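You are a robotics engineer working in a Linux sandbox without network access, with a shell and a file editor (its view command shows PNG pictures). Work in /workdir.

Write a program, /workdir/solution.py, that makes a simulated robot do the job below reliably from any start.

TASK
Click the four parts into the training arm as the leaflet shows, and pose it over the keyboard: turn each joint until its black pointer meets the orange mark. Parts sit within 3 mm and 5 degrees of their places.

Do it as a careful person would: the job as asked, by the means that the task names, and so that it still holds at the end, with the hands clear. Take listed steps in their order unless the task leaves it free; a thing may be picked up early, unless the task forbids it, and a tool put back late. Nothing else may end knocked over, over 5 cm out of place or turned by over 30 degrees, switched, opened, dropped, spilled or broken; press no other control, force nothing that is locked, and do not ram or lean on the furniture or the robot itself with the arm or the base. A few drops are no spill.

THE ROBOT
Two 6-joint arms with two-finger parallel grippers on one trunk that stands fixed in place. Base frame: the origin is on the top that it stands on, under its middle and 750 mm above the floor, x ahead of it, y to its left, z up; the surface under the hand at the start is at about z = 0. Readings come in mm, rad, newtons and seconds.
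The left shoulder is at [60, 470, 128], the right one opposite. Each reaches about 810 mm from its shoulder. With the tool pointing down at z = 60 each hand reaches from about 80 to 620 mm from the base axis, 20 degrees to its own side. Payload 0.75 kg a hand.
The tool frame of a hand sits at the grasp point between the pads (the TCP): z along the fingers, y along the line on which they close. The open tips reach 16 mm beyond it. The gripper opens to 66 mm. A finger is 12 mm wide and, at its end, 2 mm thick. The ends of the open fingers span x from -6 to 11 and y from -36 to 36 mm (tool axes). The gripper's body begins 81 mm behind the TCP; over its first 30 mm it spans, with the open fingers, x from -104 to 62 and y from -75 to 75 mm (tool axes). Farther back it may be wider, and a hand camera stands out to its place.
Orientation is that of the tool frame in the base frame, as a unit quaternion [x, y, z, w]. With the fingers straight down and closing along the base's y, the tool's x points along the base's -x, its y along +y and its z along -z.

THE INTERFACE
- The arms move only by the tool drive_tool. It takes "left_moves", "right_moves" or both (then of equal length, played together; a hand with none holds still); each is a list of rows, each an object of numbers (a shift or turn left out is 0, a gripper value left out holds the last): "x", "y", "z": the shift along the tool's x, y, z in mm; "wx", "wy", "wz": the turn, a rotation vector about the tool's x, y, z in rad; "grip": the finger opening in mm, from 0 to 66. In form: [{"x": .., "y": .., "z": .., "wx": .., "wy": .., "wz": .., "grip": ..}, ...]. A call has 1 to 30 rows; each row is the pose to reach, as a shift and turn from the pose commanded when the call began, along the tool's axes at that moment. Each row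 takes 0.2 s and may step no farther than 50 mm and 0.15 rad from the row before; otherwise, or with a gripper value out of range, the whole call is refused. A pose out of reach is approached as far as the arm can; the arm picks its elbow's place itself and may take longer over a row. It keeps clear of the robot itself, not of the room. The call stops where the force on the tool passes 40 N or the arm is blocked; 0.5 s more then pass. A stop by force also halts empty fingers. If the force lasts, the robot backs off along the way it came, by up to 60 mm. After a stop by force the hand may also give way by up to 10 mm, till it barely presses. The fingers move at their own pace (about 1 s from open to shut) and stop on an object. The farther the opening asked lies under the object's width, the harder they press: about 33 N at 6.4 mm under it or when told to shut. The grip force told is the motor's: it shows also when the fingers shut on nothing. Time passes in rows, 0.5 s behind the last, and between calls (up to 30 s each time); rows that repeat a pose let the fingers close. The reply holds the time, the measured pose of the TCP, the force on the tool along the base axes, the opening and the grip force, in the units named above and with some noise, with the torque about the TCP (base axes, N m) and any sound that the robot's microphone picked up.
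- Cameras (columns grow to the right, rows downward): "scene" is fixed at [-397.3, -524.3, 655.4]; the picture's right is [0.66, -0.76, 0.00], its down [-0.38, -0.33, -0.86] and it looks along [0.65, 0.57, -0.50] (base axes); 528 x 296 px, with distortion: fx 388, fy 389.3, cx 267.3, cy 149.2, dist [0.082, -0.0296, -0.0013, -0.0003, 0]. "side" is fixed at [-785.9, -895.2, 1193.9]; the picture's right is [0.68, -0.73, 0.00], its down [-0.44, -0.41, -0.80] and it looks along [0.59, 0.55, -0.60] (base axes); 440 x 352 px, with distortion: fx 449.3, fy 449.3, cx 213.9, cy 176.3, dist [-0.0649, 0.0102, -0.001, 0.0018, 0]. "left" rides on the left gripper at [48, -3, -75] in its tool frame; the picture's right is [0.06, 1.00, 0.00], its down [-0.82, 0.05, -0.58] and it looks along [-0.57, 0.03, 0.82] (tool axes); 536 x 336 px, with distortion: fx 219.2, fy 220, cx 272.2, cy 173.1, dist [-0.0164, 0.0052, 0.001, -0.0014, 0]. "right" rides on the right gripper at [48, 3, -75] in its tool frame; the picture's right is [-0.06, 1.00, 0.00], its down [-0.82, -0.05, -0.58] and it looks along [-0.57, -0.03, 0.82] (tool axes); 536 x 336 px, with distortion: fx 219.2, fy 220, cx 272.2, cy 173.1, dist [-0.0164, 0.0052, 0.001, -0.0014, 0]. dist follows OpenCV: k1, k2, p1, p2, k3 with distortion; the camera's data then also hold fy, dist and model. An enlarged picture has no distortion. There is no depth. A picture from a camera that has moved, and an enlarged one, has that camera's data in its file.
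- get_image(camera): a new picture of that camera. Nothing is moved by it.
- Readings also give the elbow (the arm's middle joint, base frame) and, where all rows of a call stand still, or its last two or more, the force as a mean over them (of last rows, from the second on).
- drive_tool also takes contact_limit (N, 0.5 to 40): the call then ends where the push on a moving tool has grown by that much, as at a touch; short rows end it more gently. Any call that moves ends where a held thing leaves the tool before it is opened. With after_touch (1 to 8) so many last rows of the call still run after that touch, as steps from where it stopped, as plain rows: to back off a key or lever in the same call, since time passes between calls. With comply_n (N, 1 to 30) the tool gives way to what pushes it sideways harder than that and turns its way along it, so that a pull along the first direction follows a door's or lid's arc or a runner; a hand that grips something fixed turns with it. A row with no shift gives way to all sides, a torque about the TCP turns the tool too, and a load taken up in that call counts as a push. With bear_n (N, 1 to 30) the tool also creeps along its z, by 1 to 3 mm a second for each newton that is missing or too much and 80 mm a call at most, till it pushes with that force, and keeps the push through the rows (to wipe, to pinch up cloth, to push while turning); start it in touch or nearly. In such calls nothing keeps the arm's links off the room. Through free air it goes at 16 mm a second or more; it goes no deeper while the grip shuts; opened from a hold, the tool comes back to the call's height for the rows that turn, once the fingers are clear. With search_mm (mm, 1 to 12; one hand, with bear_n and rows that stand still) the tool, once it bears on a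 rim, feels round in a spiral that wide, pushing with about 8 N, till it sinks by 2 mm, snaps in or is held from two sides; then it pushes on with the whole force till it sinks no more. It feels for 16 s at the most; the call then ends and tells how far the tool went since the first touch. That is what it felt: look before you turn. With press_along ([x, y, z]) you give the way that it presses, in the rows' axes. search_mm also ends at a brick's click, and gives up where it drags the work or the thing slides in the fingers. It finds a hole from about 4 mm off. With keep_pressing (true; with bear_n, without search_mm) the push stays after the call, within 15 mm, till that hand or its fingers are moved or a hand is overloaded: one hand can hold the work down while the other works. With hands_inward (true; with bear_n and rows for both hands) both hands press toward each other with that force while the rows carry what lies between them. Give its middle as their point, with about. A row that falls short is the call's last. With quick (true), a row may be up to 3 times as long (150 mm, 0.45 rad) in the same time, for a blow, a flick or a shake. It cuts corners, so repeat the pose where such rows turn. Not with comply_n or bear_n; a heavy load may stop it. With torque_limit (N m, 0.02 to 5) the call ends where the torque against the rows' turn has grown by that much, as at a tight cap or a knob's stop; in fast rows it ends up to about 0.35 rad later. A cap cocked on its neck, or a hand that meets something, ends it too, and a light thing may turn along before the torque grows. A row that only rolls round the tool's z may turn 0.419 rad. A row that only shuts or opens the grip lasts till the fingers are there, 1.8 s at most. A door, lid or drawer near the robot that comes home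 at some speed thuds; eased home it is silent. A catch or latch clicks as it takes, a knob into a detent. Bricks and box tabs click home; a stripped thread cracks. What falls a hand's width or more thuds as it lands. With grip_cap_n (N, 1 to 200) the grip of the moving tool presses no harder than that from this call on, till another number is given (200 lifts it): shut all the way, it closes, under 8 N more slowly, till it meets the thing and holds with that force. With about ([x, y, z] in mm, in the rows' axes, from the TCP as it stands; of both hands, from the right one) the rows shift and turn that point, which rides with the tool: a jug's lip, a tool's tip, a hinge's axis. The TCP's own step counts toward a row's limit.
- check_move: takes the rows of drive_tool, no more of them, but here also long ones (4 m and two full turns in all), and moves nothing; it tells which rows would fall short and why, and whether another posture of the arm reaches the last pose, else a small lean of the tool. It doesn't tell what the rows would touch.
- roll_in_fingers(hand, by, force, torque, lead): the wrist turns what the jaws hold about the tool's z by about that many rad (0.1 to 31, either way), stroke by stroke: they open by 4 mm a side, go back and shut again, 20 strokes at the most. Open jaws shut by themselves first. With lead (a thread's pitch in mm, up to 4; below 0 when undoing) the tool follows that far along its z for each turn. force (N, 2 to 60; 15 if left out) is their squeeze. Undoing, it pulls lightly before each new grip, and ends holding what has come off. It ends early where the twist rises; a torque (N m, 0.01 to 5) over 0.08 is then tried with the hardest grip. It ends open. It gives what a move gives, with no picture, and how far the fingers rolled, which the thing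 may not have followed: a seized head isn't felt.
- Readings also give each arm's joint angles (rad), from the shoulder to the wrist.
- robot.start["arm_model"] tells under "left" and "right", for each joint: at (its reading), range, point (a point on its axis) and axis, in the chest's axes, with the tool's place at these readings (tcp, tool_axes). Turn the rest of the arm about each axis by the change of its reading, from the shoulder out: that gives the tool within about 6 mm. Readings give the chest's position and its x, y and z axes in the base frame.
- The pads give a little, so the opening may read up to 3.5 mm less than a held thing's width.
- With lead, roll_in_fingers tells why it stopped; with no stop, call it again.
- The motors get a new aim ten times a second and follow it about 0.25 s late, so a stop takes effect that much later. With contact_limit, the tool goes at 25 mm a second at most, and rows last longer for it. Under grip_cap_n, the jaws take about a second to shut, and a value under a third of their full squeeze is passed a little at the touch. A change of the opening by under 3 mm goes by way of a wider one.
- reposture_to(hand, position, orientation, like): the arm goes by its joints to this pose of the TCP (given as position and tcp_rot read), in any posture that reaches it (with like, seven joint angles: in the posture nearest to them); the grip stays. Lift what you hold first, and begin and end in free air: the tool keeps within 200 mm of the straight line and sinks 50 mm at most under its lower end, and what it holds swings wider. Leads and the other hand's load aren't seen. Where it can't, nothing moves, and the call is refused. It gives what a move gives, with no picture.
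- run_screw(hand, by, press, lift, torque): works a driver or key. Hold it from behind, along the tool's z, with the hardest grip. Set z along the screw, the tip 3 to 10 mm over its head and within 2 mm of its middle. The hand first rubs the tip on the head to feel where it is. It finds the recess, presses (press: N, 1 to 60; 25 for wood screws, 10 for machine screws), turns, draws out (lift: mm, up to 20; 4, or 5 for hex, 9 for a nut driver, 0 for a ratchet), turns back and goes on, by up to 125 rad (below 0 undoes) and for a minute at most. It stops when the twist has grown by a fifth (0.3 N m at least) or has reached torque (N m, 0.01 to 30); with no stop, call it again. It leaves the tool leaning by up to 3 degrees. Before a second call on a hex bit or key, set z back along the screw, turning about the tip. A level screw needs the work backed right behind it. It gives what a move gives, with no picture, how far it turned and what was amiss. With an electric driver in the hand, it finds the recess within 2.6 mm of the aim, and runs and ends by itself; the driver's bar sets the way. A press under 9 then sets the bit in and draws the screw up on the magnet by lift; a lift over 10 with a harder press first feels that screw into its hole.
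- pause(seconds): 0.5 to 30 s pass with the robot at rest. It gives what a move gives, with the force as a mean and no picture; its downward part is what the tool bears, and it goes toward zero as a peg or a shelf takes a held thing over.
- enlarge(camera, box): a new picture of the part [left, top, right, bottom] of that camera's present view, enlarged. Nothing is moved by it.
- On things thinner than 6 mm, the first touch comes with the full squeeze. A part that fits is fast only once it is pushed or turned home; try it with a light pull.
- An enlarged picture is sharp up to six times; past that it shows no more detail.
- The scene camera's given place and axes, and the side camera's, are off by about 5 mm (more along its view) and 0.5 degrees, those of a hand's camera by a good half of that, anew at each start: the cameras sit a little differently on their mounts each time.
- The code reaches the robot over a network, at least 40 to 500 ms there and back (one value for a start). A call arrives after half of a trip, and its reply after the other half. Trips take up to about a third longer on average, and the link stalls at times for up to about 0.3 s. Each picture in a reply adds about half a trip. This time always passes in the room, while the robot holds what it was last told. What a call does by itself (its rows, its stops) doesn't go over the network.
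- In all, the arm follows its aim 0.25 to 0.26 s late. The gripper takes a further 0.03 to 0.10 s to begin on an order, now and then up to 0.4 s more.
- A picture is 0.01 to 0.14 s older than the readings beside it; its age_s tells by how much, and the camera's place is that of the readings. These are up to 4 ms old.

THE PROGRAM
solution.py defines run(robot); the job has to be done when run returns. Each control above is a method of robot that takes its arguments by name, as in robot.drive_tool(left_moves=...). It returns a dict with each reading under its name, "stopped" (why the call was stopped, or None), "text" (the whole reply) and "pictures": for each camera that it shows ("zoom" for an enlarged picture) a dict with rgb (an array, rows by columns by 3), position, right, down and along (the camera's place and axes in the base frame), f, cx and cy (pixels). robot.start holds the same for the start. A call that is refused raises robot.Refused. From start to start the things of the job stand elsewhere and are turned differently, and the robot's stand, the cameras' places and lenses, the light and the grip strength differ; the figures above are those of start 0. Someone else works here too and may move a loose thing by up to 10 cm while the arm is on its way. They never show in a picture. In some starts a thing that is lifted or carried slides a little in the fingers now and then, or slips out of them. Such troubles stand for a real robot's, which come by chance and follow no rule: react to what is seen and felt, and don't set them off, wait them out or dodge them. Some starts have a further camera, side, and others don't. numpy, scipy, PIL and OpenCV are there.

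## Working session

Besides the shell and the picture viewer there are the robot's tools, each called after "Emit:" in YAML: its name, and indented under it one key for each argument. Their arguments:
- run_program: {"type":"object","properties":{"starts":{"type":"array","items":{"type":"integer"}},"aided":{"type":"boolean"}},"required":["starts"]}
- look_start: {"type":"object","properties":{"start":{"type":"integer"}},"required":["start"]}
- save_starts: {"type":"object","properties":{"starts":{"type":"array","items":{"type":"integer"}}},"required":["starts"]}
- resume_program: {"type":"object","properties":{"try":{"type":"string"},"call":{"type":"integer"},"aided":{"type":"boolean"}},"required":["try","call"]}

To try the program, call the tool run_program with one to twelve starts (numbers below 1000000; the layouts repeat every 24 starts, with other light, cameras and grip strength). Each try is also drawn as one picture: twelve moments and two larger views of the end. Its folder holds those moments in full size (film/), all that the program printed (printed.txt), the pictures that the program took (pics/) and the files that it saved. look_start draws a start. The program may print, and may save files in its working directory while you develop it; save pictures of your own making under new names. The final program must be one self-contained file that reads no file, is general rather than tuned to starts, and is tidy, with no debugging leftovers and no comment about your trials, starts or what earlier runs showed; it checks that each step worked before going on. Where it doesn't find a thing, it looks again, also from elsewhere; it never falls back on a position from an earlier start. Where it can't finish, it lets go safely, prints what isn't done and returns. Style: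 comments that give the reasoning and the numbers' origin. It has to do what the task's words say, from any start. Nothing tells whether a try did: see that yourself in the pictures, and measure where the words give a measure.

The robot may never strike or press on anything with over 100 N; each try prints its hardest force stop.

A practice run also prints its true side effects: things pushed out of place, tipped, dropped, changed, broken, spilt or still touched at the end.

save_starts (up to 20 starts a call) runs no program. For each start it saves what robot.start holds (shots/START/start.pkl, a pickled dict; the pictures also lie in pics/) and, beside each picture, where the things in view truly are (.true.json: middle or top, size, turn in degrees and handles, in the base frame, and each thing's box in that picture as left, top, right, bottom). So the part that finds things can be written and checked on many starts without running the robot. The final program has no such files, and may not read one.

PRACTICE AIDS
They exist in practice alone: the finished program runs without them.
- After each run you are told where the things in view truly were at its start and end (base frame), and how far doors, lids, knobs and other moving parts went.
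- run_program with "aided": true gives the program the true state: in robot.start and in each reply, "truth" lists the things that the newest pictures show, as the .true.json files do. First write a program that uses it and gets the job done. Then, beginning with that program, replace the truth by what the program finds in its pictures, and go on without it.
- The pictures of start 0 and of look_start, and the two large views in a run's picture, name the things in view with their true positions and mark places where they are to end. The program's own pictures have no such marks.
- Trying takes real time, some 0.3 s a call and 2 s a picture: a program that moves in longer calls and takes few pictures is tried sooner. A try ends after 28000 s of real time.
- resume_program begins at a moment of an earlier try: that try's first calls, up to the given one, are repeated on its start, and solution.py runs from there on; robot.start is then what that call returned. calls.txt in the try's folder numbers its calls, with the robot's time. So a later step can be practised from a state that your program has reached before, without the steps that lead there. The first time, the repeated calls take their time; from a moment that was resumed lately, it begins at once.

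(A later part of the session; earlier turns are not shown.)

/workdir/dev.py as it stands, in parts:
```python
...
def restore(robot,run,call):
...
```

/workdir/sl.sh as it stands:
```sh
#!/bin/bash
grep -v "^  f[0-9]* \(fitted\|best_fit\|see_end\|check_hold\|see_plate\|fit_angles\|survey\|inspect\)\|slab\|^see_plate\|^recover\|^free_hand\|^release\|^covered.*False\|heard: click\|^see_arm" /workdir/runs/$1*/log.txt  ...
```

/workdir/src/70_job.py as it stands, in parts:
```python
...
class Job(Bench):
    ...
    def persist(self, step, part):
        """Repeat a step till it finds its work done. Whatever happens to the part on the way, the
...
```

```bash
cd /workdir && ls && cat mk.sh && cat x.py && diff -r src src_067; awk 'length>120' src/*.py; wc -l src/*.py
```

```text
a1.py
a2.py
a3.py
a4.py
a5.py
ana.py
b1.py
b2.py
b3.py
b4.py
b5.py
b6.py
b7.py
b8.py
c1.py
c2.py
c3.py
cal.pkl
cal2.pkl
dev.py
dev_old.py
e1.py
e10.py
e11.py
e12.py
e13.py
e14.py
e15.py
e16.py
e17.py
e2.py
e20.py
e21.py
e3.py
e30.py
e4.py
e40.py
e41.py
e42.py
e43.py
e44.py
e45.py
e46.py
e47.py
e48.py
e49.py
e5.py
e50.py
e51.py
e52.py
e53.py
e54.py
e55.py
e56.py
e57.py
e58.py
e59.py
e6.py
e60.py
e7.py
e8.py
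e9.py
ed.py
err.pkl
final_067.py
kin.py
last.sh
lay.py
lg.sh
mc.py
meas.pkl
mk.sh
mont.py
ob.py
odd.sh
oj.py
ov.py
pics
q1.py
q10.py
q11.py
q12.py
q13.py
q14.py
q15.py
q16.py
q17.py
q18.py
q19.py
q2.py
q20.py
q21.py
q22.py
q23.py
q24.py
q25.py
q3.py
q4.py
q5.py
q6.py
q7.py
q8.py
q9.py
runs
selfc.pkl
shots
sl.sh
solution.py
src
src_043
src_048
src_055
src_059
src_064
src_067
start0
t.py
t1.py
t2.py
t3.py
t4.py
t5.py
t6.py
tools_sum.py
v
vl.py
x.py
x1.py
x2.py
x3.py
x3a.py
x4.py
x5.py
x6.py
x7.py
xlib.py
#!/bin/bash
cd /workdir; cat src/*.py dev.py $1 > solution.py
RUN,CALL,WHICH,SPOT='059_start2029',306,3,(345,-40,70)

def _run(robot):
    job=restore(robot.r,RUN,CALL); part=job.parts[WHICH]; h=job.hand
    k,_=job.plan(part,False); job.pick(part,k)
    pose=job.plate@shift(*SPOT)@turn('x',-20)@turn('y',-35)
    tools=[pose@turn('z',y)@inv(h.hold) for y in range(0,360,20)]
    job.go(tools[np.argmax(np.minimum(h.room(tools,job.solids(clutter=True)),30)-norm((inverse(tools,h.shoulder)-h.joints)*JOINT_REACH,axis=1)/200)])
    h.fingers(50); part.pose,part.lost,h.part=h.pose@h.hold,True,None
    try: job.persist(job.click_in,part); job.see_arm(); job.turn_to_mark(3); print("Done.")
    except Stuck as e: print("Not done",e)
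diff -r src/60_bench.py src_067/60_bench.py
177,180c177,178
<             # The white links hide part of the plate; under .3 of merit they may have misled the search.
<             # Dull light or parts in its sockets lower the merit too, so less will do as the views add up.
<             needed = min(.3, .34 - .01 * len(pictures))
<             if merit > needed and (not sightings or norm(apply(plate, (0, 0, PLATE_TOP)) - aim) < 90):
---
>             # The white links hide part of the plate; under .3 of merit they have misled the search.
>             if merit > .3 and (not sightings or norm(apply(plate, (0, 0, PLATE_TOP)) - aim) < 90):
diff -r src/70_job.py src_067/70_job.py
27,34d26
< def raised(tools, height):
<     """Tool poses at this height on the way up from a grasp. If the part is askew, the first 35 mm
<     go square to the line of closing, so that each finger keeps to its side of it."""
<     across, tools = tools[..., :3, 1], shift(z=height) @ tools
<     tools[..., :3, 3] -= min(height, 35) * across[..., 2:] * across
<     return tools
< 
< 
108,109c100
<         upright with room round it. A round part can always be taken with the fingers closing level;
<         a box that has fallen against an edge may need them tilted."""
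---
>         upright with room round it. The hand comes straight down, so the fingers close level."""
111,112c102
<         tilt = np.abs(tools[:, 2, 1])
<         able = (lean_of(tools) < most_lean) & (tilt < (.15 if part.on_end else .6))
---
>         able = (lean_of(tools) < most_lean) & (np.abs(tools[:, 2, 1]) < .15)
117c107
<                 gaps = (hand or self.hand).room(raised(tools[these], z), solids, width + spare)
---
>                 gaps = (hand or self.hand).room(shift(z=z) @ tools[these], solids, width + spare)
119c109
<         return np.where(room > 1.5, awkwardness(tools, room) + 10 * tilt ** 2, np.inf)
---
>         return np.where(room > 1.5, awkwardness(tools, room), np.inf)
202c192
<         above = self.over(shift(z=-35) @ raised(part.pose @ part.grasps[k], 35), opening)
---
>         above = self.over(part.pose @ part.grasps[k], opening)
211c201
<         hand.settle(raised(tool, 22), 2, 6, 3)
---
>         hand.settle(shift(z=22) @ tool, 2, 6, 3)
213c203
<             hand.lower(TIP, apply(raised(tool, height), TIP), within)
---
>             hand.lower(TIP, apply(tool, TIP) + [0, 0, height], within)
   82 src/10_geom.py
  152 src/20_arm.py
  292 src/25_vision.py
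   85 src/30_things.py
   82 src/35_parts.py
  151 src/50_hand.py
  427 src/60_bench.py
  498 src/70_job.py
   23 src/90_run.py
 1792 total
```

```bash
cd /workdir && cat dev.py && cat src/70_job.py src/90_run.py
```

```text
import pickle,time,os
from PIL import Image
np.set_printoptions(precision=1,suppress=True,linewidth=170)
TRUTH={}
LOG=open('log.txt','w')
def log(*a):
    LOG.write(" ".join(map(str,a))+"\n"); LOG.flush()
def draw(P,things,sc=1):
    im=cv2.resize(np.uint8(P.rgb),None,fx=sc,fy=sc,interpolation=cv2.INTER_CUBIC)
    for shapes,pose in things:
        for s in shapes:
            if not s.colour: continue
            X,out=P.outline(s,pose)
            if not len(X): continue
            ok=P.visible(apply(pose,X),things,s); px=P.project(apply(pose,X))[ok]
            for u in px: cv2.circle(im,tuple(int(k) for k in np.round(((u+.5)*sc-.5)*16)),11,(0,255,255),-1,cv2.LINE_AA,4)
    return im
NFIT=[0]; NCALL=[0]; NOW=[0]
_fit=fit
def fit(scene,start,spread,reaches=(12,6,3,2),centre=None):
    import sys
    x,sh=_fit(scene,start,spread,reaches,centre); NFIT[0]+=1
    f=sys._getframe(1); who=f.f_code.co_name
    while who in('refine','fit_part','<genexpr>','<listcomp>','<lambda>'): f=f.f_back; who=f.f_code.co_name
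    V=scene(x)[-4:]
    Image.fromarray(np.hstack([np.pad(draw(p,t),((0,336-p.rgb.shape[0]),(0,0),(0,0))) for p,t in V])).save('f%03d_%s.jpg'%(NFIT[0],who),quality=88)
    y=np.array(x)
    if len(y)==6: y[3:]=np.degrees(y[3:])
    log('  f%03d %s %.2f'%(NFIT[0],who,sh),np.round(y[14:] if len(y)>14 else y,2).tolist(),[p.number for p,_ in V])
    return x,sh
_pi=Picture.__init__; NPIC=[0]; PICS=[]
def _p(self,shot,hand):
    _pi(self,shot,hand); NPIC[0]+=1; self.number=NPIC[0]
    if KEEP: pickle.dump(dict(shot=shot,read=hand.read,opening=hand.opening,shoulder=hand.shoulder,told=hand.told_shoulder,offsets=hand.offsets,mount=hand.mount,hold=hand.hold,gains=hand.gains,name=hand.name),open('p%03d.pkl'%self.number,'wb'))
Picture.__init__=_p; KEEP=True
class Spy:
    def __init__(s,robot): s.r=robot; s.start=robot.start; s.Refused=robot.Refused; s.take(robot.start)
    def take(s,r):
        for t in r.get('truth') or []: TRUTH[t['name']]=t
        NOW[0]=r.get('time_s',NOW[0])
        for l in r.get('text','').split('\n'):
            if 'heard' in l: log('   ** t%.1f'%NOW[0],l)
        if r.get('stopped'): log('   ** t%.1f stopped'%NOW[0],r['stopped'])
    def __getattr__(s,k):
        def call(**a):
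            NCALL[0]+=1; r=getattr(s.r,k)(**a); s.take(r); return r
        return call
def tr(*names):
    return ' '.join('%s %s%s'%(t['name'].split()[-1],t['centre'] if 'now' not in t else '',[t[k] for k in ('yaw','tilt','now') if k in t]) for t in TRUTH.values() if any(n in t['name'] for n in names))
def show(v):
    if isinstance(v,Part): return v.name.split()[0]
    if isinstance(v,np.ndarray) and v.shape==(4,4): return '%s y%.1f t%.1f'%(v[:3,3],heading(v),np.degrees(np.arccos(np.clip(v[2,2],-1,1))))
    if isinstance(v,(np.ndarray,)): return str(v) if v.size<8 else '..'
    if isinstance(v,(list,tuple)): return '('+', '.join(map(show,v))+')' if len(v)<5 else '..'
    if isinstance(v,(float,np.floating)): return '%.2f'%v
    return str(v) if isinstance(v,(int,str,bool,np.bool_,np.integer,type(None))) else '.'
def trace(cls,name,after=None):
    f=getattr(cls,name)
    def g(self,*a,**k):
        c0=NCALL[0]
        try: r=f(self,*a,**k)
        except Stuck as e:
            log('%s%s c%d-%d t%.0f STUCK %s'%(name,show(a),c0,NCALL[0],NOW[0],e)); raise
        if name=='change_to' and c0==NCALL[0]: return r
        log('%s%s c%d-%d t%.0f ->'%(name,show(a),c0,NCALL[0],NOW[0]),show(r),after(self,*a) if after else '')
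        return r
    setattr(cls,name,g)
trace(Bench,'get_bearings',lambda b:'%s %s marks %s | %s'%(show(b.plate),b.angles,b.marks,tr('training')))
trace(Bench,'rough_angles'); trace(Bench,'read_mark'); trace(Bench,'likely_places')
trace(Bench,'see_arm',lambda b:'%s | %s'%(b.angles,tr('training')))
trace(Bench,'survey',lambda b:show(b.rack))
trace(Bench,'identify',lambda b,p,_:'%s | %s'%(show(p.pose),tr(p.name)))
_fs=find_slab
def find_slab(*a):
    r=_fs(*a); log('  slab',show(r)); return r
for n in ('swing','plan','get_at','covered','change_to','calibrate_right','pick','put','press_in','drop_in','inspect','free_hand','press_home','persist','release','set_down','recover'):
    trace(Job,n,lambda b,*a:'hand %s g%.1f'%(show(b.hand.pose),b.hand.opening))
trace(Job,'check_hold',lambda b:show(b.hand.hold))

def state(b):
    h=b.left
    return dict(cal=(h.shoulder,h.offsets,h.mount),gains=h.gains,b={k:getattr(b,k) for k in ('plate','site','angles','marks','rack','end')},parts=[{k:getattr(p,k) for k in ('pose','lost','seated','clicked')} for p in b.parts])
def checkpoint(cls,name):
    f=getattr(cls,name)
    def g(self,*a,**k):
        if not self.hand.part and self.marks is not None: pickle.dump(state(self),open('state%d.pkl'%NCALL[0],'wb'))
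        return f(self,*a,**k)
    setattr(cls,name,g)
for n in ('get_at','bring','turn_to_mark','press_home','inspect','see_arm'): checkpoint(Job,n)
def restore(robot,run,call):
    import glob
    d=pickle.load(open(glob.glob('/workdir/runs/%s/state%d.pkl'%(run,call))[0],'rb')); NCALL[0]=call
    robot=Spy(robot); s0=pickle.load(open('/workdir/shots/%d/start.pkl'%int(run.split('start')[1]),'rb')) if 'arm_model' not in robot.start else None
    if s0: robot.start=dict(robot.start,arm_model=s0['arm_model'])
    if 'left_position' not in robot.start: robot.start=dict(robot.start,**{k:v for k,v in robot.pause(seconds=.5).items() if k.startswith(('left','right','chest'))})
    b=Job(robot); b.hand.shoulder,b.hand.offsets,b.hand.mount=d['cal']; b.site=d['b']['plate']; b.__dict__.update(d['b']); b.hand.spare=0.; b.hand.gains=d.get('gains',np.ones(3))
    for p,v in zip(b.parts,d['parts']): p.__dict__.update(v)
    return b
_run=run
def run(robot):
    t0=time.time(); global print
    _print=print; print=log
    try: _run(Spy(robot))
    finally: print=_print; log('real %.0f s'%(time.time()-t0),tr('training','radio','battery','lamp','stylus'))
_drive=Hand.drive
def _d(self,joints,grip=None,**o):
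    q0=self.joints; r=_drive(self,joints,grip,**o); goal=forward(np.array(joints)[-1],self.shoulder)[0][0]; mm,deg=apart(self.pose,goal)
    if not o and (mm>20 or deg>4): log('   !! c%d short %.0f mm %.1f deg; q0'%(NCALL[0],mm,deg),np.round(q0,2).tolist(),'goal',np.round(np.array(joints)[-1],2).tolist(),'now',np.round(self.joints,2).tolist(),r['text'].split('time_s')[0][:300].replace('\n',' '))
    return r
Hand.drive=_d
trace(Bench,'see_plate',lambda b:show(b.plate))
_lower=Hand.lower
def _l(self,point,goal,within=1.,step=3.):
    rows=[]; line=self.line
    def spy(*a,**k):
        r=line(*a,**k); rows.append('%s F%s'%(np.round(goal-apply(self.pose,point),1).tolist(),"")); return r
    self.line=spy; m0=goal-apply(self.pose,point)
    try: _lower(self,point,goal,within,step)
    finally:
        del self.line
        if len(rows)>8: log('   ~~ c%d lower'%NCALL[0],np.round(m0,1).tolist(),' '.join(rows),'q',np.round(self.joints,2).tolist())
Hand.lower=_l
_rel=Job.release
def _r(self):
    h=self.hand; p=h.part
    log('   foot',p.name,np.round(apply(inv(self.seat(p)),apply(h.pose,h.hold[:3,3])),2).tolist()); return _rel(self)
Job.release=_r


# ---------------------------------------------------------------------------------------------
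# The job.
# ---------------------------------------------------------------------------------------------

SPARE = 12.             # mm by which the fingers open wider than what they take
ON_MARK = np.array([1.5, 1.5, 2, 2])    # degrees; a mark is some 20 wide, and the short links' angles are seen to 1

# Grips on the end piece: the tool's pose in its frame, the width there and a cost that ranks them.
# Across the fork on the wrist's axis, the hand leads the first three joints. It turns the wrist from
# the side, by top and bottom: between the sockets, beyond the lamp, at the fork, or by the very
# edge between lamp and stylus.
AXIS_GRIPS = [(turn("y", lean) @ turn("z", flip) @ shift(-TIP[0]), 42., flip / 180)
              for lean in range(0, 360, 10) for flip in (0, 180)]
SIDE_GRIPS = [(shift(x) @ turn("z", side * slant) @ turn("x", side * 90) @ turn("z", flip) @ shift(z=-back),
               width, 1.5 * k)
              for k, (x, width, back) in enumerate(((68, 21., 0), (84, 21., 0), (34, 24., 0), (71, 21., 24)))
              for side in (1, -1) for slant in (-30, -15, 0, 15, 22, 30, 40) for flip in (0, 180)]


def lean_of(tools):
    """Degrees between the fingers and straight down."""
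    return np.degrees(np.arccos(np.clip(-tools[..., 2, 2], -1, 1)))


def raised(tools, height):
    """Tool poses at this height on the way up from a grasp. If the part is askew, the first 35 mm
    go square to the line of closing, so that each finger keeps to its side of it."""
    across, tools = tools[..., :3, 1], shift(z=height) @ tools
    tools[..., :3, 3] -= min(height, 35) * across[..., 2:] * across
    return tools


def awkwardness(tools, room):
    """A cost for tool poses: 6 mm of room count as much as a lean of 35 degrees."""
    return 6 / np.maximum(room, 1) + (lean_of(tools) / 35) ** 2


class Job(Bench):

    # ----- joints -----

    def grip_cost(self, grip, width, way):
        """How tight it gets for the hand if it comes in to this grip and leads the arm this way."""
        tools = [link_frames(self.plate, angles)[3] @ grip for angles in way]
        room = self.hand.room([tool @ shift(z=-back) for tool in tools[::len(tools) - 1] for back in (25, 50)] + tools,
                              furniture_solids(self.site)[:1], width + SPARE).min()
        for k in (0, len(way) // 2, -1):
            if room > 1:
                with self.supposing(way[k]):
                    room = min(room, self.hand.room([tools[k] @ shift(z=-back) for back in (0, 25, 50)], self.solids(),
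                                                    width + SPARE).min())
        return 10 / room + lean_of(np.array(tools)).mean() / 40 if room > 1 else np.inf

    def swing(self, grips, goal):
        """Take hold of the end piece, lead it till the arm has these angles, and see how it stands."""
        hand = self.hand
        way = np.linspace(self.angles, goal, int(np.abs(goal - self.angles).max() / 4) + 2)
        costs = [self.grip_cost(grip, width, way) + rank for grip, width, rank in grips]
        if min(costs) == np.inf:
            raise Stuck("there is no room to take hold of the training arm")
        grip, width, _ = grips[np.argmin(costs)]
        tool = self.end @ grip
        self.go(tool @ shift(z=-50), width + SPARE)
        hand.settle(tool @ shift(z=-40))
        try:
            hand.settle(tool)
            hand.fingers(0)
            if abs(hand.opening - width + 1.5) > 3:
                raise Stuck("the fingers missed the training arm")
            # Along the closing fingers the arm has given way to the hand; across them it hasn't.
            off = unscrew(inv(tool) @ hand.pose) * [1, 0, 1, 0, 1, 0]
            tools = [link_frames(self.plate, angles)[3] @ grip @ screw(off) for angles in way[1:]]
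            hand.drive(inverse(tools, hand.shoulder))
            self.set_angles(goal)
            hand.settle(tools[-1], .8, 3, 6)
        finally:
            hand.fingers(width + SPARE)
            hand.line(hand.pose @ shift(z=-55), 10)
            self.see_arm()

    def turn_to_mark(self, last):
        """Bring the joints up to this one to their marks. Once the end piece carries parts it is
        harder to hold, and is taken again only if a pointer is clearly off."""
        trouble, due = "the %s doesn't come to its mark" % JOINTS[last], np.arange(4) <= last
        within = ON_MARK * (1.5 if any(part.on_end and part.seated for part in self.parts) else 1)
        for _ in range(6):
            wrong = due & (np.abs(self.angles - self.marks) > within)
            if not wrong.any():
                return
            goal = np.where(due, self.marks, self.angles)
            if wrong[:3].any():
                goal[3] = self.angles[3]
                if last == 1:       # the elbow gives way as the shoulder leans, or the wrist would meet the desk
                    goal[2] = np.clip(self.angles[1] + self.angles[2] - goal[1], *SCALES[2])
            try:
                self.swing(AXIS_GRIPS if wrong[:3].any() else SIDE_GRIPS, goal)
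            except Stuck as mishap:
                trouble = str(mishap)
                self.recover()
        raise Stuck(trouble)

    # ----- choosing grasps -----

    def grasp_costs(self, part, pose, spare=SPARE, most_lean=65, hand=None):
        """What each of the part's grasps costs where it lies like this: little if the hand stands
        upright with room round it. A round part can always be taken with the fingers closing level;
        a box that has fallen against an edge may need them tilted."""
        tools, solids = pose @ part.grasps, [solid for solid in self.solids(part.name) if solid.name != "arm"]
        tilt = np.abs(tools[:, 2, 1])
        able = (lean_of(tools) < most_lean) & (tilt < (.15 if part.on_end else .6))
        room = np.where(able, 100., 0)
        for z, width in product((0, 15, 35, 60, 90), set(part.widths)):
            these = (room > 1.5) & (part.widths == width)
            if these.any():
                gaps = (hand or self.hand).room(raised(tools[these], z), solids, width + spare)
                room[these] = np.minimum(room[these], gaps)
        return np.where(room > 1.5, awkwardness(tools, room) + 10 * tilt ** 2, np.inf)

    def effort(self, part, pose, angles):
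        """The cost of the left hand's easiest grasp, if the part lay so and the training arm had these
        angles. It is .5 in the open, and over 2 where the hand has to lean by 45 degrees."""
        with self.supposing(angles):
            return self.grasp_costs(part, pose, hand=self.left).min()

    def covered(self, part):
        """Whether posing the training arm will make the part hard to take, and much harder than now."""
        return self.effort(part, part.pose, self.marks) > max(2, self.effort(part, part.pose, self.angles) + 1)

    def seat_costs(self, part):
        """For each turn that leaves the part the same, what each grasp costs at its seat. At the end
        piece the camera has to be on the side of the tip, or the fork and the drum hide the socket.
        Pressed into the plate, a part rides up in the fingers by as much as 3 mm."""
        costs = []
        for spin in part.turns:
            cost = self.grasp_costs(part, self.seat(part) @ shift(z=0 if part.on_end else -3) @ spin, 8, part.most_lean)
            costs.append(cost + 4 * (1 - (part.seat @ spin @ part.grasps)[:, 0, 0]) * part.on_end)
        return np.array(costs)

    def stages(self, part):
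        """Poses to set the part down in, at the four places on the desk that this hand and the left
        one can reach from the most sides, now and once the training arm is posed."""
        solids = [solid for solid in self.solids(part.name) + training_arm_solids(self.plate, self.marks)
                  if solid.name not in ("desk", "arm")]
< truncated lines 274-360 >
...h - 4:
            raise Stuck("the %s has slipped out of the fingers" % part.name)
        held, pads = hand.pose @ hand.hold, hand.pose @ shift(z=10)
        picture = hand.picture(apply(held, part.middle), 2.5)
        picture.riders = picture.riders[:1]
        pose, share = self.refine([picture], part.name, part.shapes, held, pads, (1, 1, .3, 1, .2, 1))
        slid, better = best_fit(self.refine([picture], part.name, part.shapes, shift(z=-down) @ held,
                                            shift(*pads[:3, 3]), (.2, .2, 3, .2, .2, .5), (8, 4, 2, 2))
                                for down in (0, 3, 6, 9))
        if better > share + (.1 if norm(apply(slid, part.middle) - apply(held, part.middle)) < 3.5 else -.05):
            pose, share = slid, better
        if hand.pushed:
            slides = np.arange(-15, 16)[:, None] * pads[:3, 0]
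            swings = [match([picture], part.shapes, [pads @ turn("y", swing) @ inv(pads) @ held], part.middle, slides)
                      for swing in range(-75, 76, 15) if share < .5]
            swung, better = best_fit(self.fit_part(part, [picture], swing, (5, 1, 5, 1, 8, 1), pads)
                                     for swing in swings + [held])
            if better > share + .15:
                pose = swung
        hand.hold = inv(hand.pose) @ pose

    def hover(self, pose, height):
        """Bring the held part to this height over a pose, after a look at how it is held."""
        hand = self.hand
        self.check_hold()
        tool = pose @ inv(hand.hold)
        if hand.bare().room([shift(z=z) @ tool for z in (8, height)], self.solids()).min() < 0:
            raise Stuck("the %s has shifted too far in the fingers" % hand.part.name)
        hand.settle(shift(z=height) @ tool, 2, 6)

    def release(self):
        hand = self.hand
        hand.part.pose, hand.part = hand.pose @ hand.hold, None
        hand.fingers(hand.width + 10)
        self.rise()

    def put(self, pose):
        """Set the held part down."""
        hand, part = self.hand, self.hand.part
        self.go(self.over(pose @ inv(hand.hold)))
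        self.hover(pose, 15)
        lowest = part.skin[np.argmin(apply(hand.pose @ hand.hold, part.skin)[:, 2])]
        floor = apply(pose, part.skin)[:, 2].min() + .5     # heights are seen to about that; it isn't to be pressed on
        hand.lower(apply(hand.hold, lowest), np.r_[apply(pose, lowest)[:2], floor], 1., 2)
        self.release()

    def set_down(self):
        """Put the held part where the hand has most room for that, the way it is held now; where
        it came from only if there is no better place, for the rack's pockets are narrow. If the hand
        has no room at either, the part is stood on an edge, from which it tips by as little as can be."""
        hand, part = self.hand, self.hand.part
        flat = [stage @ spin for stage in self.stages(part) for spin in part.turns]
        poses = np.array([part.pose] + flat)
        tools = poses @ inv(hand.hold)
        room = hand.bare().room(tools, self.solids(), hand.width + 10)
        cost = np.where(room > 0, awkwardness(tools, room) + 4 * (poses[:, 2, 2] < .9), np.inf)
        cost[0] = min(cost[0] + 3, 99) if hand.bare().room(shift(z=8) @ tools[0], self.solids())[0] > 1 else np.inf
        if cost.min() < np.inf:
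            return self.put(poses[np.argmin(cost)])
        for tilt in (10, 25, 45, 70):
            poses = [pose @ inv(hand.hold) @ turn("y", way * tilt) @ hand.hold for pose in flat for way in (-1, 1)]
            poses = np.array([shift(z=-apply(pose, part.skin)[:, 2].min()) @ pose for pose in poses])
            room = hand.bare().room(poses @ inv(hand.hold), self.solids(), hand.width + 10)
            if room.max() > 3:
                return self.put(poses[np.argmax(room)])
        raise Stuck("there is no room to set the %s down" % part.name)

    # ----- clicking in -----

    def press_in(self, part, spin):
        """Into a socket of the plate, which stands fast: the hand may feel for it and push."""
        hand, snaps = self.hand, self.hand.snaps
        seat = self.seat(part) @ spin
        self.go(self.over(shift(z=part.depth) @ seat @ inv(hand.hold)))
        self.hover(seat, part.depth + 14)
        for height, within in ((9, 1.3), (4, .8)):      # clear of the rim, even if the hold is 3 mm off
            hand.lower(hand.hold[:3, 3], seat[:3, 3] + [0, 0, part.depth + height], within, 2)
        hand.pushed, down = True, (-hand.pose[2, :3]).tolist()
        hand.drive([hand.joints] * 3, bear_n=15, search_mm=5, press_along=down)
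        if hand.snaps == snaps and apply(inv(seat) @ hand.pose, hand.hold[:3, 3])[2] < part.depth / 2:
            hand.drive([hand.joints] * 4, bear_n=28, press_along=down)      # it has entered; the catch wants more
        part.clicked = hand.snaps > snaps
        if not part.clicked:
            raise Stuck("the %s doesn't click in" % part.name)
        self.release()

    def see_end(self, pictures, spread):
        self.end, share = self.refine(pictures, "end piece", END_PIECE, self.end, self.end @ shift(60), spread,
                                      (24, 16, 8, 4, 2, 2))
        if share < .5:
            raise Stuck("the end piece can't be made out")

    def watch_end(self):
        """The end piece gives way to a touch: see where it is now."""
        self.see_end([self.hand.picture(apply(self.end, (66, 0, END_TOP)), 2.5)], (.3, 1, 3, .3, .6, .6))

    def drop_in(self, part, spin):
        """Into a socket of the end piece. A push would move the arm, so the part is aimed by sight
        and let go once it has entered."""
        hand, pictures = self.hand, []
        above = self.seat(part) @ shift(z=part.depth + 35) @ spin @ inv(hand.hold)
        aside = shift(*self.end[:3, :3] @ (-30, -8, 15)) @ above        # a second view tells the height
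        if hand.go(aside, self.solids(clutter=True)):
            pictures.append(hand.picture(apply(self.end, (66, 0, END_TOP)), 2.5))
        self.go(above)
        pictures.append(hand.picture(apply(self.end, (66, 0, END_TOP)), 2.5))
        self.see_end(pictures, (3, 3, 3, .3, 1.7, .6))
        for _ in range(4):
            self.hover(self.seat(part) @ spin, part.depth + 14)
            for height, within in ((7, 1.), (3, .6), (1, .4)):
                hand.lower(hand.hold[:3, 3], apply(self.seat(part), (0, 0, part.depth + height)), within, 1.)
                self.watch_end()
            hand.pushed, long = True, part.depth > 20
            for height in (-4, -12, -21, -30, -41, -52) if long else (-1.5,):
                level = self.seat(part)[2, 3]
                hand.lower(hand.hold[:3, 3], apply(self.seat(part), (0, 0, part.depth + height)), 1., 1.)
                self.watch_end()
                miss = apply(inv(self.seat(part) @ shift(z=part.depth)), apply(hand.pose, hand.hold[:3, 3]))
                # The end piece sinks by up to 5 mm as the stylus' point slides in over the rim. If it
                # sinks more, the point has missed; if it sinks later, the shaft is held askew and binds.
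                if level - self.seat(part)[2, 3] > (2 if miss[2] < -15 else 6):
                    break
            if miss[2] < -15 if long else miss[2] < -4 or np.abs(miss[:2]).max() < .6:
                return self.release()
            self.rise()
        raise Stuck("the %s doesn't find its socket" % part.name)

    def inspect(self, part):
        """From two sides: how far the part stands proud of its seat, or None if it isn't in it.
        If it is caught askew at the socket, part.pose says how; if it is gone, where it may be."""
        pictures, part.seated = [], True
        for tilt in (55, 45):
            pictures.append(self.look(apply(self.seat(part), (0, 0, part.depth + 5)), 170, 2.4, tilt, pictures))
        if part.on_end:
            self.see_end(pictures, (3, 3, 4, .3, 2, .6))
        seat, part.seated = self.seat(part), False
        mouth = seat @ shift(z=part.depth)
        poses = [mouth @ turn("z", towards) @ turn("y", tilt) @ turn("z", -towards)
                 for tilt in (0, 12, 25, 40) for towards in range(0, 360, 30 if tilt else 360)]
        across = np.arange(-9, 10, 1.5)
        shifts = np.array(list(product(across, across, np.linspace(-part.depth, 0, 11))))
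        pose, share = self.fit_part(part, pictures, seat, (1.5, 1.5, 3, 2, 2, 1))
        if share < .6:
            askew = match(pictures, part.shapes, poses, part.middle, shifts)
            pose, share = best_fit([(pose, share), self.fit_part(part, pictures, askew, (2, 2, 3, 5, 5, 1))])
        off = inv(seat) @ pose
        in_line = norm(off[:2, 3]) < 1.5 and off[2, 2] > np.cos(np.radians(4))      # within the task's 3 mm, 5 degrees
        part.seated = share > .5 and in_line and off[2, 3] < part.depth / 2
        part.pose, part.lost = pose, share <= .5
        return off[2, 3] if part.seated else None

    def press_home(self, part, proud):
        """With the shut fingertips on its top, a millimetre at a time till it snaps."""
        hand, snaps = self.hand, self.hand.snaps
        top = apply(self.seat(part), part.top)
        tool = pointing(top, heading(self.end) + 180) @ shift(*-TIP)
        self.go(shift(z=proud + 35) @ tool, 0)
        self.watch_end()
        top = apply(self.seat(part), part.top)
        hand.settle(shift(z=proud + 14) @ tool, 2, 6)
        for height in np.r_[proud + 6, np.arange(proud + 1, -5, -1)]:
            hand.lower(TIP, top + [0, 0, height], 1., 1.)
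            if hand.snaps > snaps:
                part.clicked = True
                break
        self.rise()

    def bring(self, part, aside=False):
        """Take the part from where it lies, and into its socket or to a better lie."""
        k, stage = self.plan(part, aside)
        spin = part.turns[np.argmin(self.seat_costs(part)[:, k])]
        part.seated = part.clicked = False
        try:
            if not self.pick(part, k):
                part.lost = True
            elif stage is not None:
                self.put(stage)
                part.lost = True
            else:
                (self.drop_in if part.on_end else self.press_in)(part, spin)
        except Stuck:
            alike = Rotation.from_matrix(part.grasps[:, :3, :3] @ part.grasps[k, :3, :3].T).magnitude() < np.radians(22)
            part.doubts[alike] += 1
            raise

    def get_at(self, part):
        """The left hand has no room at the part. If the posed training arm is in the way, it is
        swung aside for a while; otherwise the right hand fetches the part."""
        for turret in (45, 60, 90):
            goal = np.r_[turret, self.angles[1:]]
            if part.on_end and self.effort(part, part.pose, goal) < 4:
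                return self.swing(AXIS_GRIPS, goal)
        self.change_to(self.right)
        if self.right.spare:
            self.calibrate_right(part)
        if self.identify(part, apply(part.pose, part.middle)):
            self.bring(part, aside=True)
        part.lost = True

    def free_hand(self):
        """Set down what is still held, and get the hand up into free air."""
        hand = self.hand
        for _ in range(4):
            hand.note(hand.robot.pause(seconds=.5))
            if hand.part:
                hand.part.lost = hand.pushed = True
                if hand.opening < hand.width - 4:
                    hand.part.pose, hand.part = hand.pose @ hand.hold, None
            with suppress(Stuck):
                if hand.gaps(hand.joints, self.solids(clutter=True))[0] < 8:
                    self.rise()
                if hand.part:
                    self.check_hold()
                    self.set_down()
                return

    def recover(self):
        """After a mishap: free the hand, and see whether the training arm still stands as it did."""
        self.free_hand()
        if self.hand.part:
            raise Stuck("the %s can't be set down" % self.hand.part.name)
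        self.change_to(self.left)
        self.see_plate()
        self.see_arm()

    def persist(self, step, part):
        """Repeat a step till it finds its work done. Whatever happens to the part on the way, the
        next round goes on from where it then is."""
        trouble = "the %s doesn't get to its place" % part.name
        for _ in range(14):
            try:
                self.change_to(self.left)
                if step(part):
                    return
            except Stuck as mishap:
                trouble = str(mishap)
                self.recover()
        raise Stuck(trouble)

    def uncover(self, part):
        """A part that would lie under the posed training arm is set aside first."""
        if part.lost:
            self.find(part)
        if not self.covered(part):
            return True
        self.bring(part, aside=True)

    def click_in(self, part):
        """One step toward the part's seat; True once it has snapped in and is seen to sit there."""
        if apart(self.seat(part), part.pose)[0] < part.depth + 25:
            proud = self.inspect(part)
            if proud is None and part.clicked:      # what has snapped in isn't pulled at without a second look
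                self.recover()
                proud = self.inspect(part)
            if proud is not None and part.clicked and proud < 2:
                return True
            if proud is not None and part.on_end:
                return self.press_home(part, proud)
        if part.lost:
            self.find(part)
        if self.effort(part, part.pose, self.angles) == np.inf:
            self.get_at(part)
        elif not part.on_end:
            self.bring(part)
        elif self.uncover(part):
            self.turn_to_mark(3)
            self.bring(part)


def run(robot):
    job = Job(robot)
    radio, battery, lamp, stylus = job.parts
    steps = [("finding the training arm and its marks", job.get_bearings)]
    steps += [("finding the " + part.name, job.find, part) for part in (stylus, lamp, radio, battery)]
    steps += [("clicking in the " + part.name, job.persist, job.click_in, part) for part in (radio, battery)]
    steps += [("getting the lamp out from under the training arm's place", job.persist, job.uncover, lamp)]
    steps += [("turning the " + name, job.turn_to_mark, joint) for joint, name in enumerate(JOINTS)]
    for part in (lamp, stylus):
        steps += [("clicking in the " + part.name, job.persist, job.click_in, part),
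                  ("checking the pointers after that", lambda: (job.see_arm(), job.turn_to_mark(3)))]
    for k, (_, step, *arguments) in enumerate(steps):
        for last_go in (False, True):
            try:
                step(*arguments)
                break
            except (Stuck, robot.Refused) as trouble:
                job.free_hand()
                if last_go:
                    return print("Not done: %s (%s)." % ("; ".join(step[0] for step in steps[k:]), trouble))
    print("Done.")
```

```bash
cd /workdir && ls runs | tail -20; ls runs/068_start3003 | head -50; ./sl.sh 068_start3003 200 200 | tail -80
```

```text
062_start2029
063_start2029
064_start2029
065_start2029
066_start2029
067_start3000
067_start3001
067_start3002
067_start3003
067_start3004
067_start3005
067_start3006
067_start3007
067_start3008
067_start3009
067_start3010
068_start3001
068_start3003
068_start3005
068_start3006
calls.txt
f001_calibrate.jpg
f002_fit_angles.jpg
f003_calibrate.jpg
f004_calibrate.jpg
f005_calibrate.jpg
f006_survey.jpg
f007_fitted.jpg
f008_fitted.jpg
f009_fitted.jpg
f010_fitted.jpg
f011_fitted.jpg
f012_fitted.jpg
f013_best_fit.jpg
f014_best_fit.jpg
f015_best_fit.jpg
f016_best_fit.jpg
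f017_best_fit.jpg
f018_best_fit.jpg
f019_best_fit.jpg
f020_best_fit.jpg
f021_best_fit.jpg
f022_best_fit.jpg
f023_best_fit.jpg
f024_best_fit.jpg
f025_fitted.jpg
f026_fitted.jpg
f027_fitted.jpg
f028_fitted.jpg
f029_fitted.jpg
f030_fitted.jpg
f031_fitted.jpg
f032_fitted.jpg
f033_fitted.jpg
f034_best_fit.jpg
f035_best_fit.jpg
f036_best_fit.jpg
f037_best_fit.jpg
f038_best_fit.jpg
f039_best_fit.jpg
f040_best_fit.jpg
f041_best_fit.jpg
f042_best_fit.jpg
f043_best_fit.jpg
f044_best_fit.jpg
f045_best_fit.jpg
f046_fitted.jpg
f047_fitted.jpg
f048_fitted.jpg
f049_fitted.jpg
change_to(.) c670-672 t1534 -> None
inspect(battery) c684-688 t1571 -> None
change_to(.) c688-689 t1576 -> None
calibrate_right(battery) c689-715 t1628 STUCK the training arm's plate isn't to be seen
get_at(battery) c688-715 t1628 STUCK the training arm's plate isn't to be seen
change_to(.) c716-718 t1637 -> None
persist(., battery) c110-726 t1655 STUCK the training arm's plate isn't to be seen
inspect(battery) c727-731 t1665 -> None
change_to(.) c731-732 t1670 -> None
calibrate_right(battery) c732-758 t1721 STUCK the training arm's plate isn't to be seen
get_at(battery) c731-758 t1721 STUCK the training arm's plate isn't to be seen
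change_to(.) c759-761 t1729 -> None
inspect(battery) c770-774 t1758 -> None
change_to(.) c774-775 t1763 -> None
calibrate_right(battery) c775-801 t1816 STUCK the training arm's plate isn't to be seen
get_at(battery) c774-801 t1816 STUCK the training arm's plate isn't to be seen
change_to(.) c802-804 t1824 -> None
inspect(battery) c815-819 t1860 -> None
change_to(.) c819-821 t1867 -> None
calibrate_right(battery) c821-847 t1920 STUCK the training arm's plate isn't to be seen
get_at(battery) c819-847 t1920 STUCK the training arm's plate isn't to be seen
change_to(.) c848-850 t1928 -> None
inspect(battery) c862-866 t1966 -> None
change_to(.) c866-867 t1972 -> None
calibrate_right(battery) c867-893 t2025 STUCK the training arm's plate isn't to be seen
get_at(battery) c866-893 t2025 STUCK the training arm's plate isn't to be seen
change_to(.) c894-896 t2034 -> None
inspect(battery) c904-908 t2061 -> None
change_to(.) c908-909 t2065 -> None
calibrate_right(battery) c909-937 t2129 STUCK the training arm's plate isn't to be seen
get_at(battery) c908-937 t2129 STUCK the training arm's plate isn't to be seen
change_to(.) c938-940 t2137 -> None
inspect(battery) c949-953 t2166 -> None
change_to(.) c953-954 t2170 -> None
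calibrate_right(battery) c954-980 t2224 STUCK the training arm's plate isn't to be seen
get_at(battery) c953-980 t2224 STUCK the training arm's plate isn't to be seen
change_to(.) c981-983 t2232 -> None
inspect(battery) c992-996 t2260 -> None
change_to(.) c996-997 t2264 -> None
calibrate_right(battery) c997-1023 t2318 STUCK the training arm's plate isn't to be seen
get_at(battery) c996-1023 t2318 STUCK the training arm's plate isn't to be seen
change_to(.) c1024-1026 t2326 -> None
inspect(battery) c1035-1039 t2354 -> None
change_to(.) c1039-1040 t2359 -> None
calibrate_right(battery) c1040-1066 t2413 STUCK the training arm's plate isn't to be seen
get_at(battery) c1039-1066 t2413 STUCK the training arm's plate isn't to be seen
change_to(.) c1067-1069 t2421 -> None
inspect(battery) c1081-1085 t2460 -> None
change_to(.) c1085-1086 t2465 -> None
calibrate_right(battery) c1086-1113 t2519 STUCK the training arm's plate isn't to be seen
get_at(battery) c1085-1113 t2519 STUCK the training arm's plate isn't to be seen
change_to(.) c1114-1117 t2531 -> None
inspect(battery) c1129-1133 t2568 -> None
change_to(.) c1133-1135 t2576 -> None
calibrate_right(battery) c1135-1163 t2639 STUCK the training arm's plate isn't to be seen
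get_at(battery) c1133-1163 t2639 STUCK the training arm's plate isn't to be seen
change_to(.) c1164-1166 t2647 -> None
inspect(battery) c1175-1179 t2675 -> None
change_to(.) c1179-1180 t2680 -> None
calibrate_right(battery) c1180-1206 t2734 STUCK the training arm's plate isn't to be seen
get_at(battery) c1179-1206 t2734 STUCK the training arm's plate isn't to be seen
change_to(.) c1207-1209 t2742 -> None
inspect(battery) c1219-1223 t2777 -> None
change_to(.) c1223-1225 t2784 -> None
calibrate_right(battery) c1225-1251 t2838 STUCK the training arm's plate isn't to be seen
get_at(battery) c1223-1251 t2838 STUCK the training arm's plate isn't to be seen
change_to(.) c1252-1254 t2846 -> None
inspect(battery) c1263-1267 t2873 -> None
change_to(.) c1267-1269 t2880 -> None
calibrate_right(battery) c1269-1295 t2933 STUCK the training arm's plate isn't to be seen
get_at(battery) c1267-1295 t2933 STUCK the training arm's plate isn't to be seen
change_to(.) c1296-1298 t2942 -> None
inspect(battery) c1306-1310 t2968 -> None
change_to(.) c1310-1311 t2973 -> None
calibrate_right(battery) c1311-1338 t3029 STUCK the training arm's plate isn't to be seen
get_at(battery) c1310-1338 t3029 STUCK the training arm's plate isn't to be seen
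change_to(.) c1339-1342 t3041 -> None
persist(., battery) c727-1351 t3060 STUCK the training arm's plate isn't to be seen
Not done: clicking in the battery pack; getting the lamp out from under the training arm's place; turning the turret; turning the shoulder; turning the elbow; turning the wrist; clicking in the signal
real 3697 s pack [120.0, 192.0, 38.0][-90.0, 17] receiver [120.0, 118.0, 39.0][-90.0, 0] lamp [203.0, -105.0, 16.0][-101.0, 0] stylus [336.0, -2.0, 63.0][1.0, 0] elbow [45.0] shoulder [0.0] wrist [-45
```

```bash
cd /workdir && ls runs/068_start3003/state*.pkl | head -20; grep -v "^  f" runs/068_start3003/log.txt | cut -c1-220 | sed -n 1,50p
```

```text
runs/068_start3003/state1031.pkl
runs/068_start3003/state1035.pkl
runs/068_start3003/state1039.pkl
runs/068_start3003/state104.pkl
runs/068_start3003/state1074.pkl
runs/068_start3003/state1081.pkl
runs/068_start3003/state1085.pkl
runs/068_start3003/state110.pkl
runs/068_start3003/state1122.pkl
runs/068_start3003/state1129.pkl
runs/068_start3003/state1133.pkl
runs/068_start3003/state1171.pkl
runs/068_start3003/state1175.pkl
runs/068_start3003/state1179.pkl
runs/068_start3003/state1213.pkl
runs/068_start3003/state1219.pkl
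runs/068_start3003/state1223.pkl
runs/068_start3003/state1259.pkl
runs/068_start3003/state1263.pkl
runs/068_start3003/state1267.pkl
  slab ([174. 174.   0.] y0.0 t0.0, 0.22)
  slab ([180. 165.   0.] y-3.0 t0.0, 0.38)
  slab ([171. 171.   0.] y0.0 t0.0, 0.28)
  slab ([174. 174.   0.] y0.0 t0.0, 0.23)
  slab ([183. 165.   0.] y-3.0 t0.0, 0.40)
rough_angles(..) c16-16 t38 -> (90.00, 0.00, 45.00, -45.00) 
change_to(.) c16-17 t48 -> None hand [ 31.7 161.5 329.4] y-179.5 t164.3 g65.8
read_mark(0, ..) c39-39 t101 -> 15.00 
read_mark(1, ..) c39-39 t101 -> 60.00 
read_mark(2, ..) c39-39 t101 -> -45.00 
read_mark(3, ..) c39-39 t101 -> -15.00 
get_bearings() c2-39 t101 -> None [173.7 158.9   0. ] y-0.2 t0.0 [ 90.    0.1  44.9 -44.5] marks [ 15.  60. -45. -15.] | elbow [45.0] shoulder [0.0] wrist [-45.0] turret [90.0] leaflet [265.0, -335.0, 115.0][-90.0, 0] ar
  slab ([240.  -6.   0.] y3.0 t0.0, 0.45)
survey() c39-53 t138 -> None [238.7  -8.   -0.1] y2.0 t0.0
likely_places(stylus) c53-53 t138 -> ([339.  -3.  95.], [312. -54.  20.], [396.  12.  20.]) 
identify(stylus, [339.  -3.  95.]) c53-60 t160 -> True [338.7  -4.3  20.1] y18.4 t0.1 | stylus [336.0, -2.0, 63.0][2.0, 0]
likely_places(signal) c60-60 t160 -> ([ 207. -105.   20.]) 
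identify(signal, [ 207. -105.   20.]) c60-67 t180 -> True [ 206.1 -106.5    0.7] y78.1 t1.1 | lamp [203.0, -105.0, 16.0][-101.0, 0]
likely_places(radio) c67-67 t180 -> ([324. 138.  20.]) 
identify(radio, [324. 138.  20.]) c67-76 t207 -> True [324.7 139.6  -0.1] y66.6 t0.1 | receiver [321.0, 142.0, 25.0][67.0, 0]
likely_places(battery) c76-76 t207 -> ([141.  -3.  20.], [309. 141.  20.], [60.  6. 20.], [435. 360.  20.]) 
identify(battery, [141.  -3.  20.]) c76-85 t233 -> True [156.5 -10.9   7.4] y2.0 t0.0 | pack [154.0, -9.0, 25.0][2.0, 0]
plan(radio, False) c85-85 t233 -> (364, None) hand [140.1 -20.9  93. ] y-149.9 t154.0 g65.8
check_hold() c94-95 t252 -> None [-2.6  0.1 34.5] y179.9 t170.2
pick(radio, 364) c85-95 t252 -> True hand [321.9 146.7  85.9] y-113.5 t170.6 g14.7
check_hold() c97-98 t261 -> None [-3.1  0.1 36.5] y179.9 t170.3
   ** t269.6 heard: snap
   ** t269.6 stopped stopped in row 3 (left hand): it sank and bears again, or is held from two sides; the commanded pose is now the measured one
   foot radio receiver [-1.16, 0.09, 0.15]
release() c102-104 t272 -> None hand [123.5 115.7  79.6] y89.5 t169.2 g24.6
press_in(radio, [0. 0. 0.] y180.0 t0.0) c95-104 t272 -> None hand [123.5 115.7  79.6] y89.5 t169.2 g24.6
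inspect(radio) c104-110 t286 -> 0.77 hand [112.2  78.2 111.3] y-105.0 t148.8 g65.6
persist(., radio) c85-110 t286 -> None hand [112.2  78.2 111.3] y-105.0 t148.8 g65.6
plan(battery, False) c110-110 t286 -> (67, None) hand [112.2  78.2 111.3] y-105.0 t148.8 g65.6
check_hold() c124-125 t309 -> None [-4.1  0.  34.7] y90.1 t164.8
pick(battery, 67) c110-125 t309 -> True hand [156.8 -14.3  88.5] y92.6 t162.4 g49.0
   ** t315.5 stopped stopped in row 3 (left hand): the held thing left the tool; the commanded pose is now the measured one
press_in(battery, [0. 0. 0.] y180.0 t0.0) c125-127 t316 STUCK the left arm was stopped: stopped in row 3 (left hand): the held thing left the tool; the commanded pose is now the measured one
free_hand() c127-129 t318 -> None hand [120.  194.6 142.4] y1.3 t164.4 g0.0
see_plate() c129-135 t334 -> None [173.7 158.9   0. ] y-0.2 t0.0
see_arm() c135-139 t342 -> None [ 90.1   0.1  44.9 -44.6] | elbow [45.0] shoulder [0.0] wrist [-45.0] turret [90.0] leaflet [265.0, -335.0, 115.0][-90.0, 0] arm [170.0, 160.0, 13.0][-90.0, 0]
recover() c127-139 t342 -> None hand [128.5 303.2 322. ] y134.9 t153.5 g66.0
identify(battery, [124.3 194.3  44. ]) c139-146 t366 -> True [123.6 184.2  21.5] y89.4 t17.7 | pack [120.0, 192.0, 38.0][-90.0, 17]
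change_to(.) c146-147 t373 -> None hand [ 170.3 -402.1  301.2] y179.7 t179.2 g65.9
  slab ([186. 159.   0.] y3.0 t0.0, 0.29)
  slab ([186. 141.   0.] y0.0 t0.0, 0.30)
  slab ([186. 156.   0.] y0.0 t0.0, 0.30)
  slab ([186. 141.   0.] y0.0 t0.0, 0.30)
  slab ([180. 156.   0.] y3.0 t0.0, 0.29)
  slab ([186. 156.   0.] y0.0 t0.0, 0.29)
```

```bash
cd /workdir && ls runs/068_start3003/state1[0-9][0-9].pkl; cat > x.py <<'EOF'
RUN,CALL='068_start3003',146

def _run(robot):
    job=restore(robot.r,RUN,CALL)
    try: job.persist(job.click_in,job.parts[1]); print("Done.")
    except Stuck as e: print("Not done",e)
EOF
./mk.sh x.py
```

```text
runs/068_start3003/state104.pkl
runs/068_start3003/state110.pkl
runs/068_start3003/state135.pkl
runs/068_start3003/state146.pkl
runs/068_start3003/state181.pkl
runs/068_start3003/state185.pkl
runs/068_start3003/state189.pkl
```

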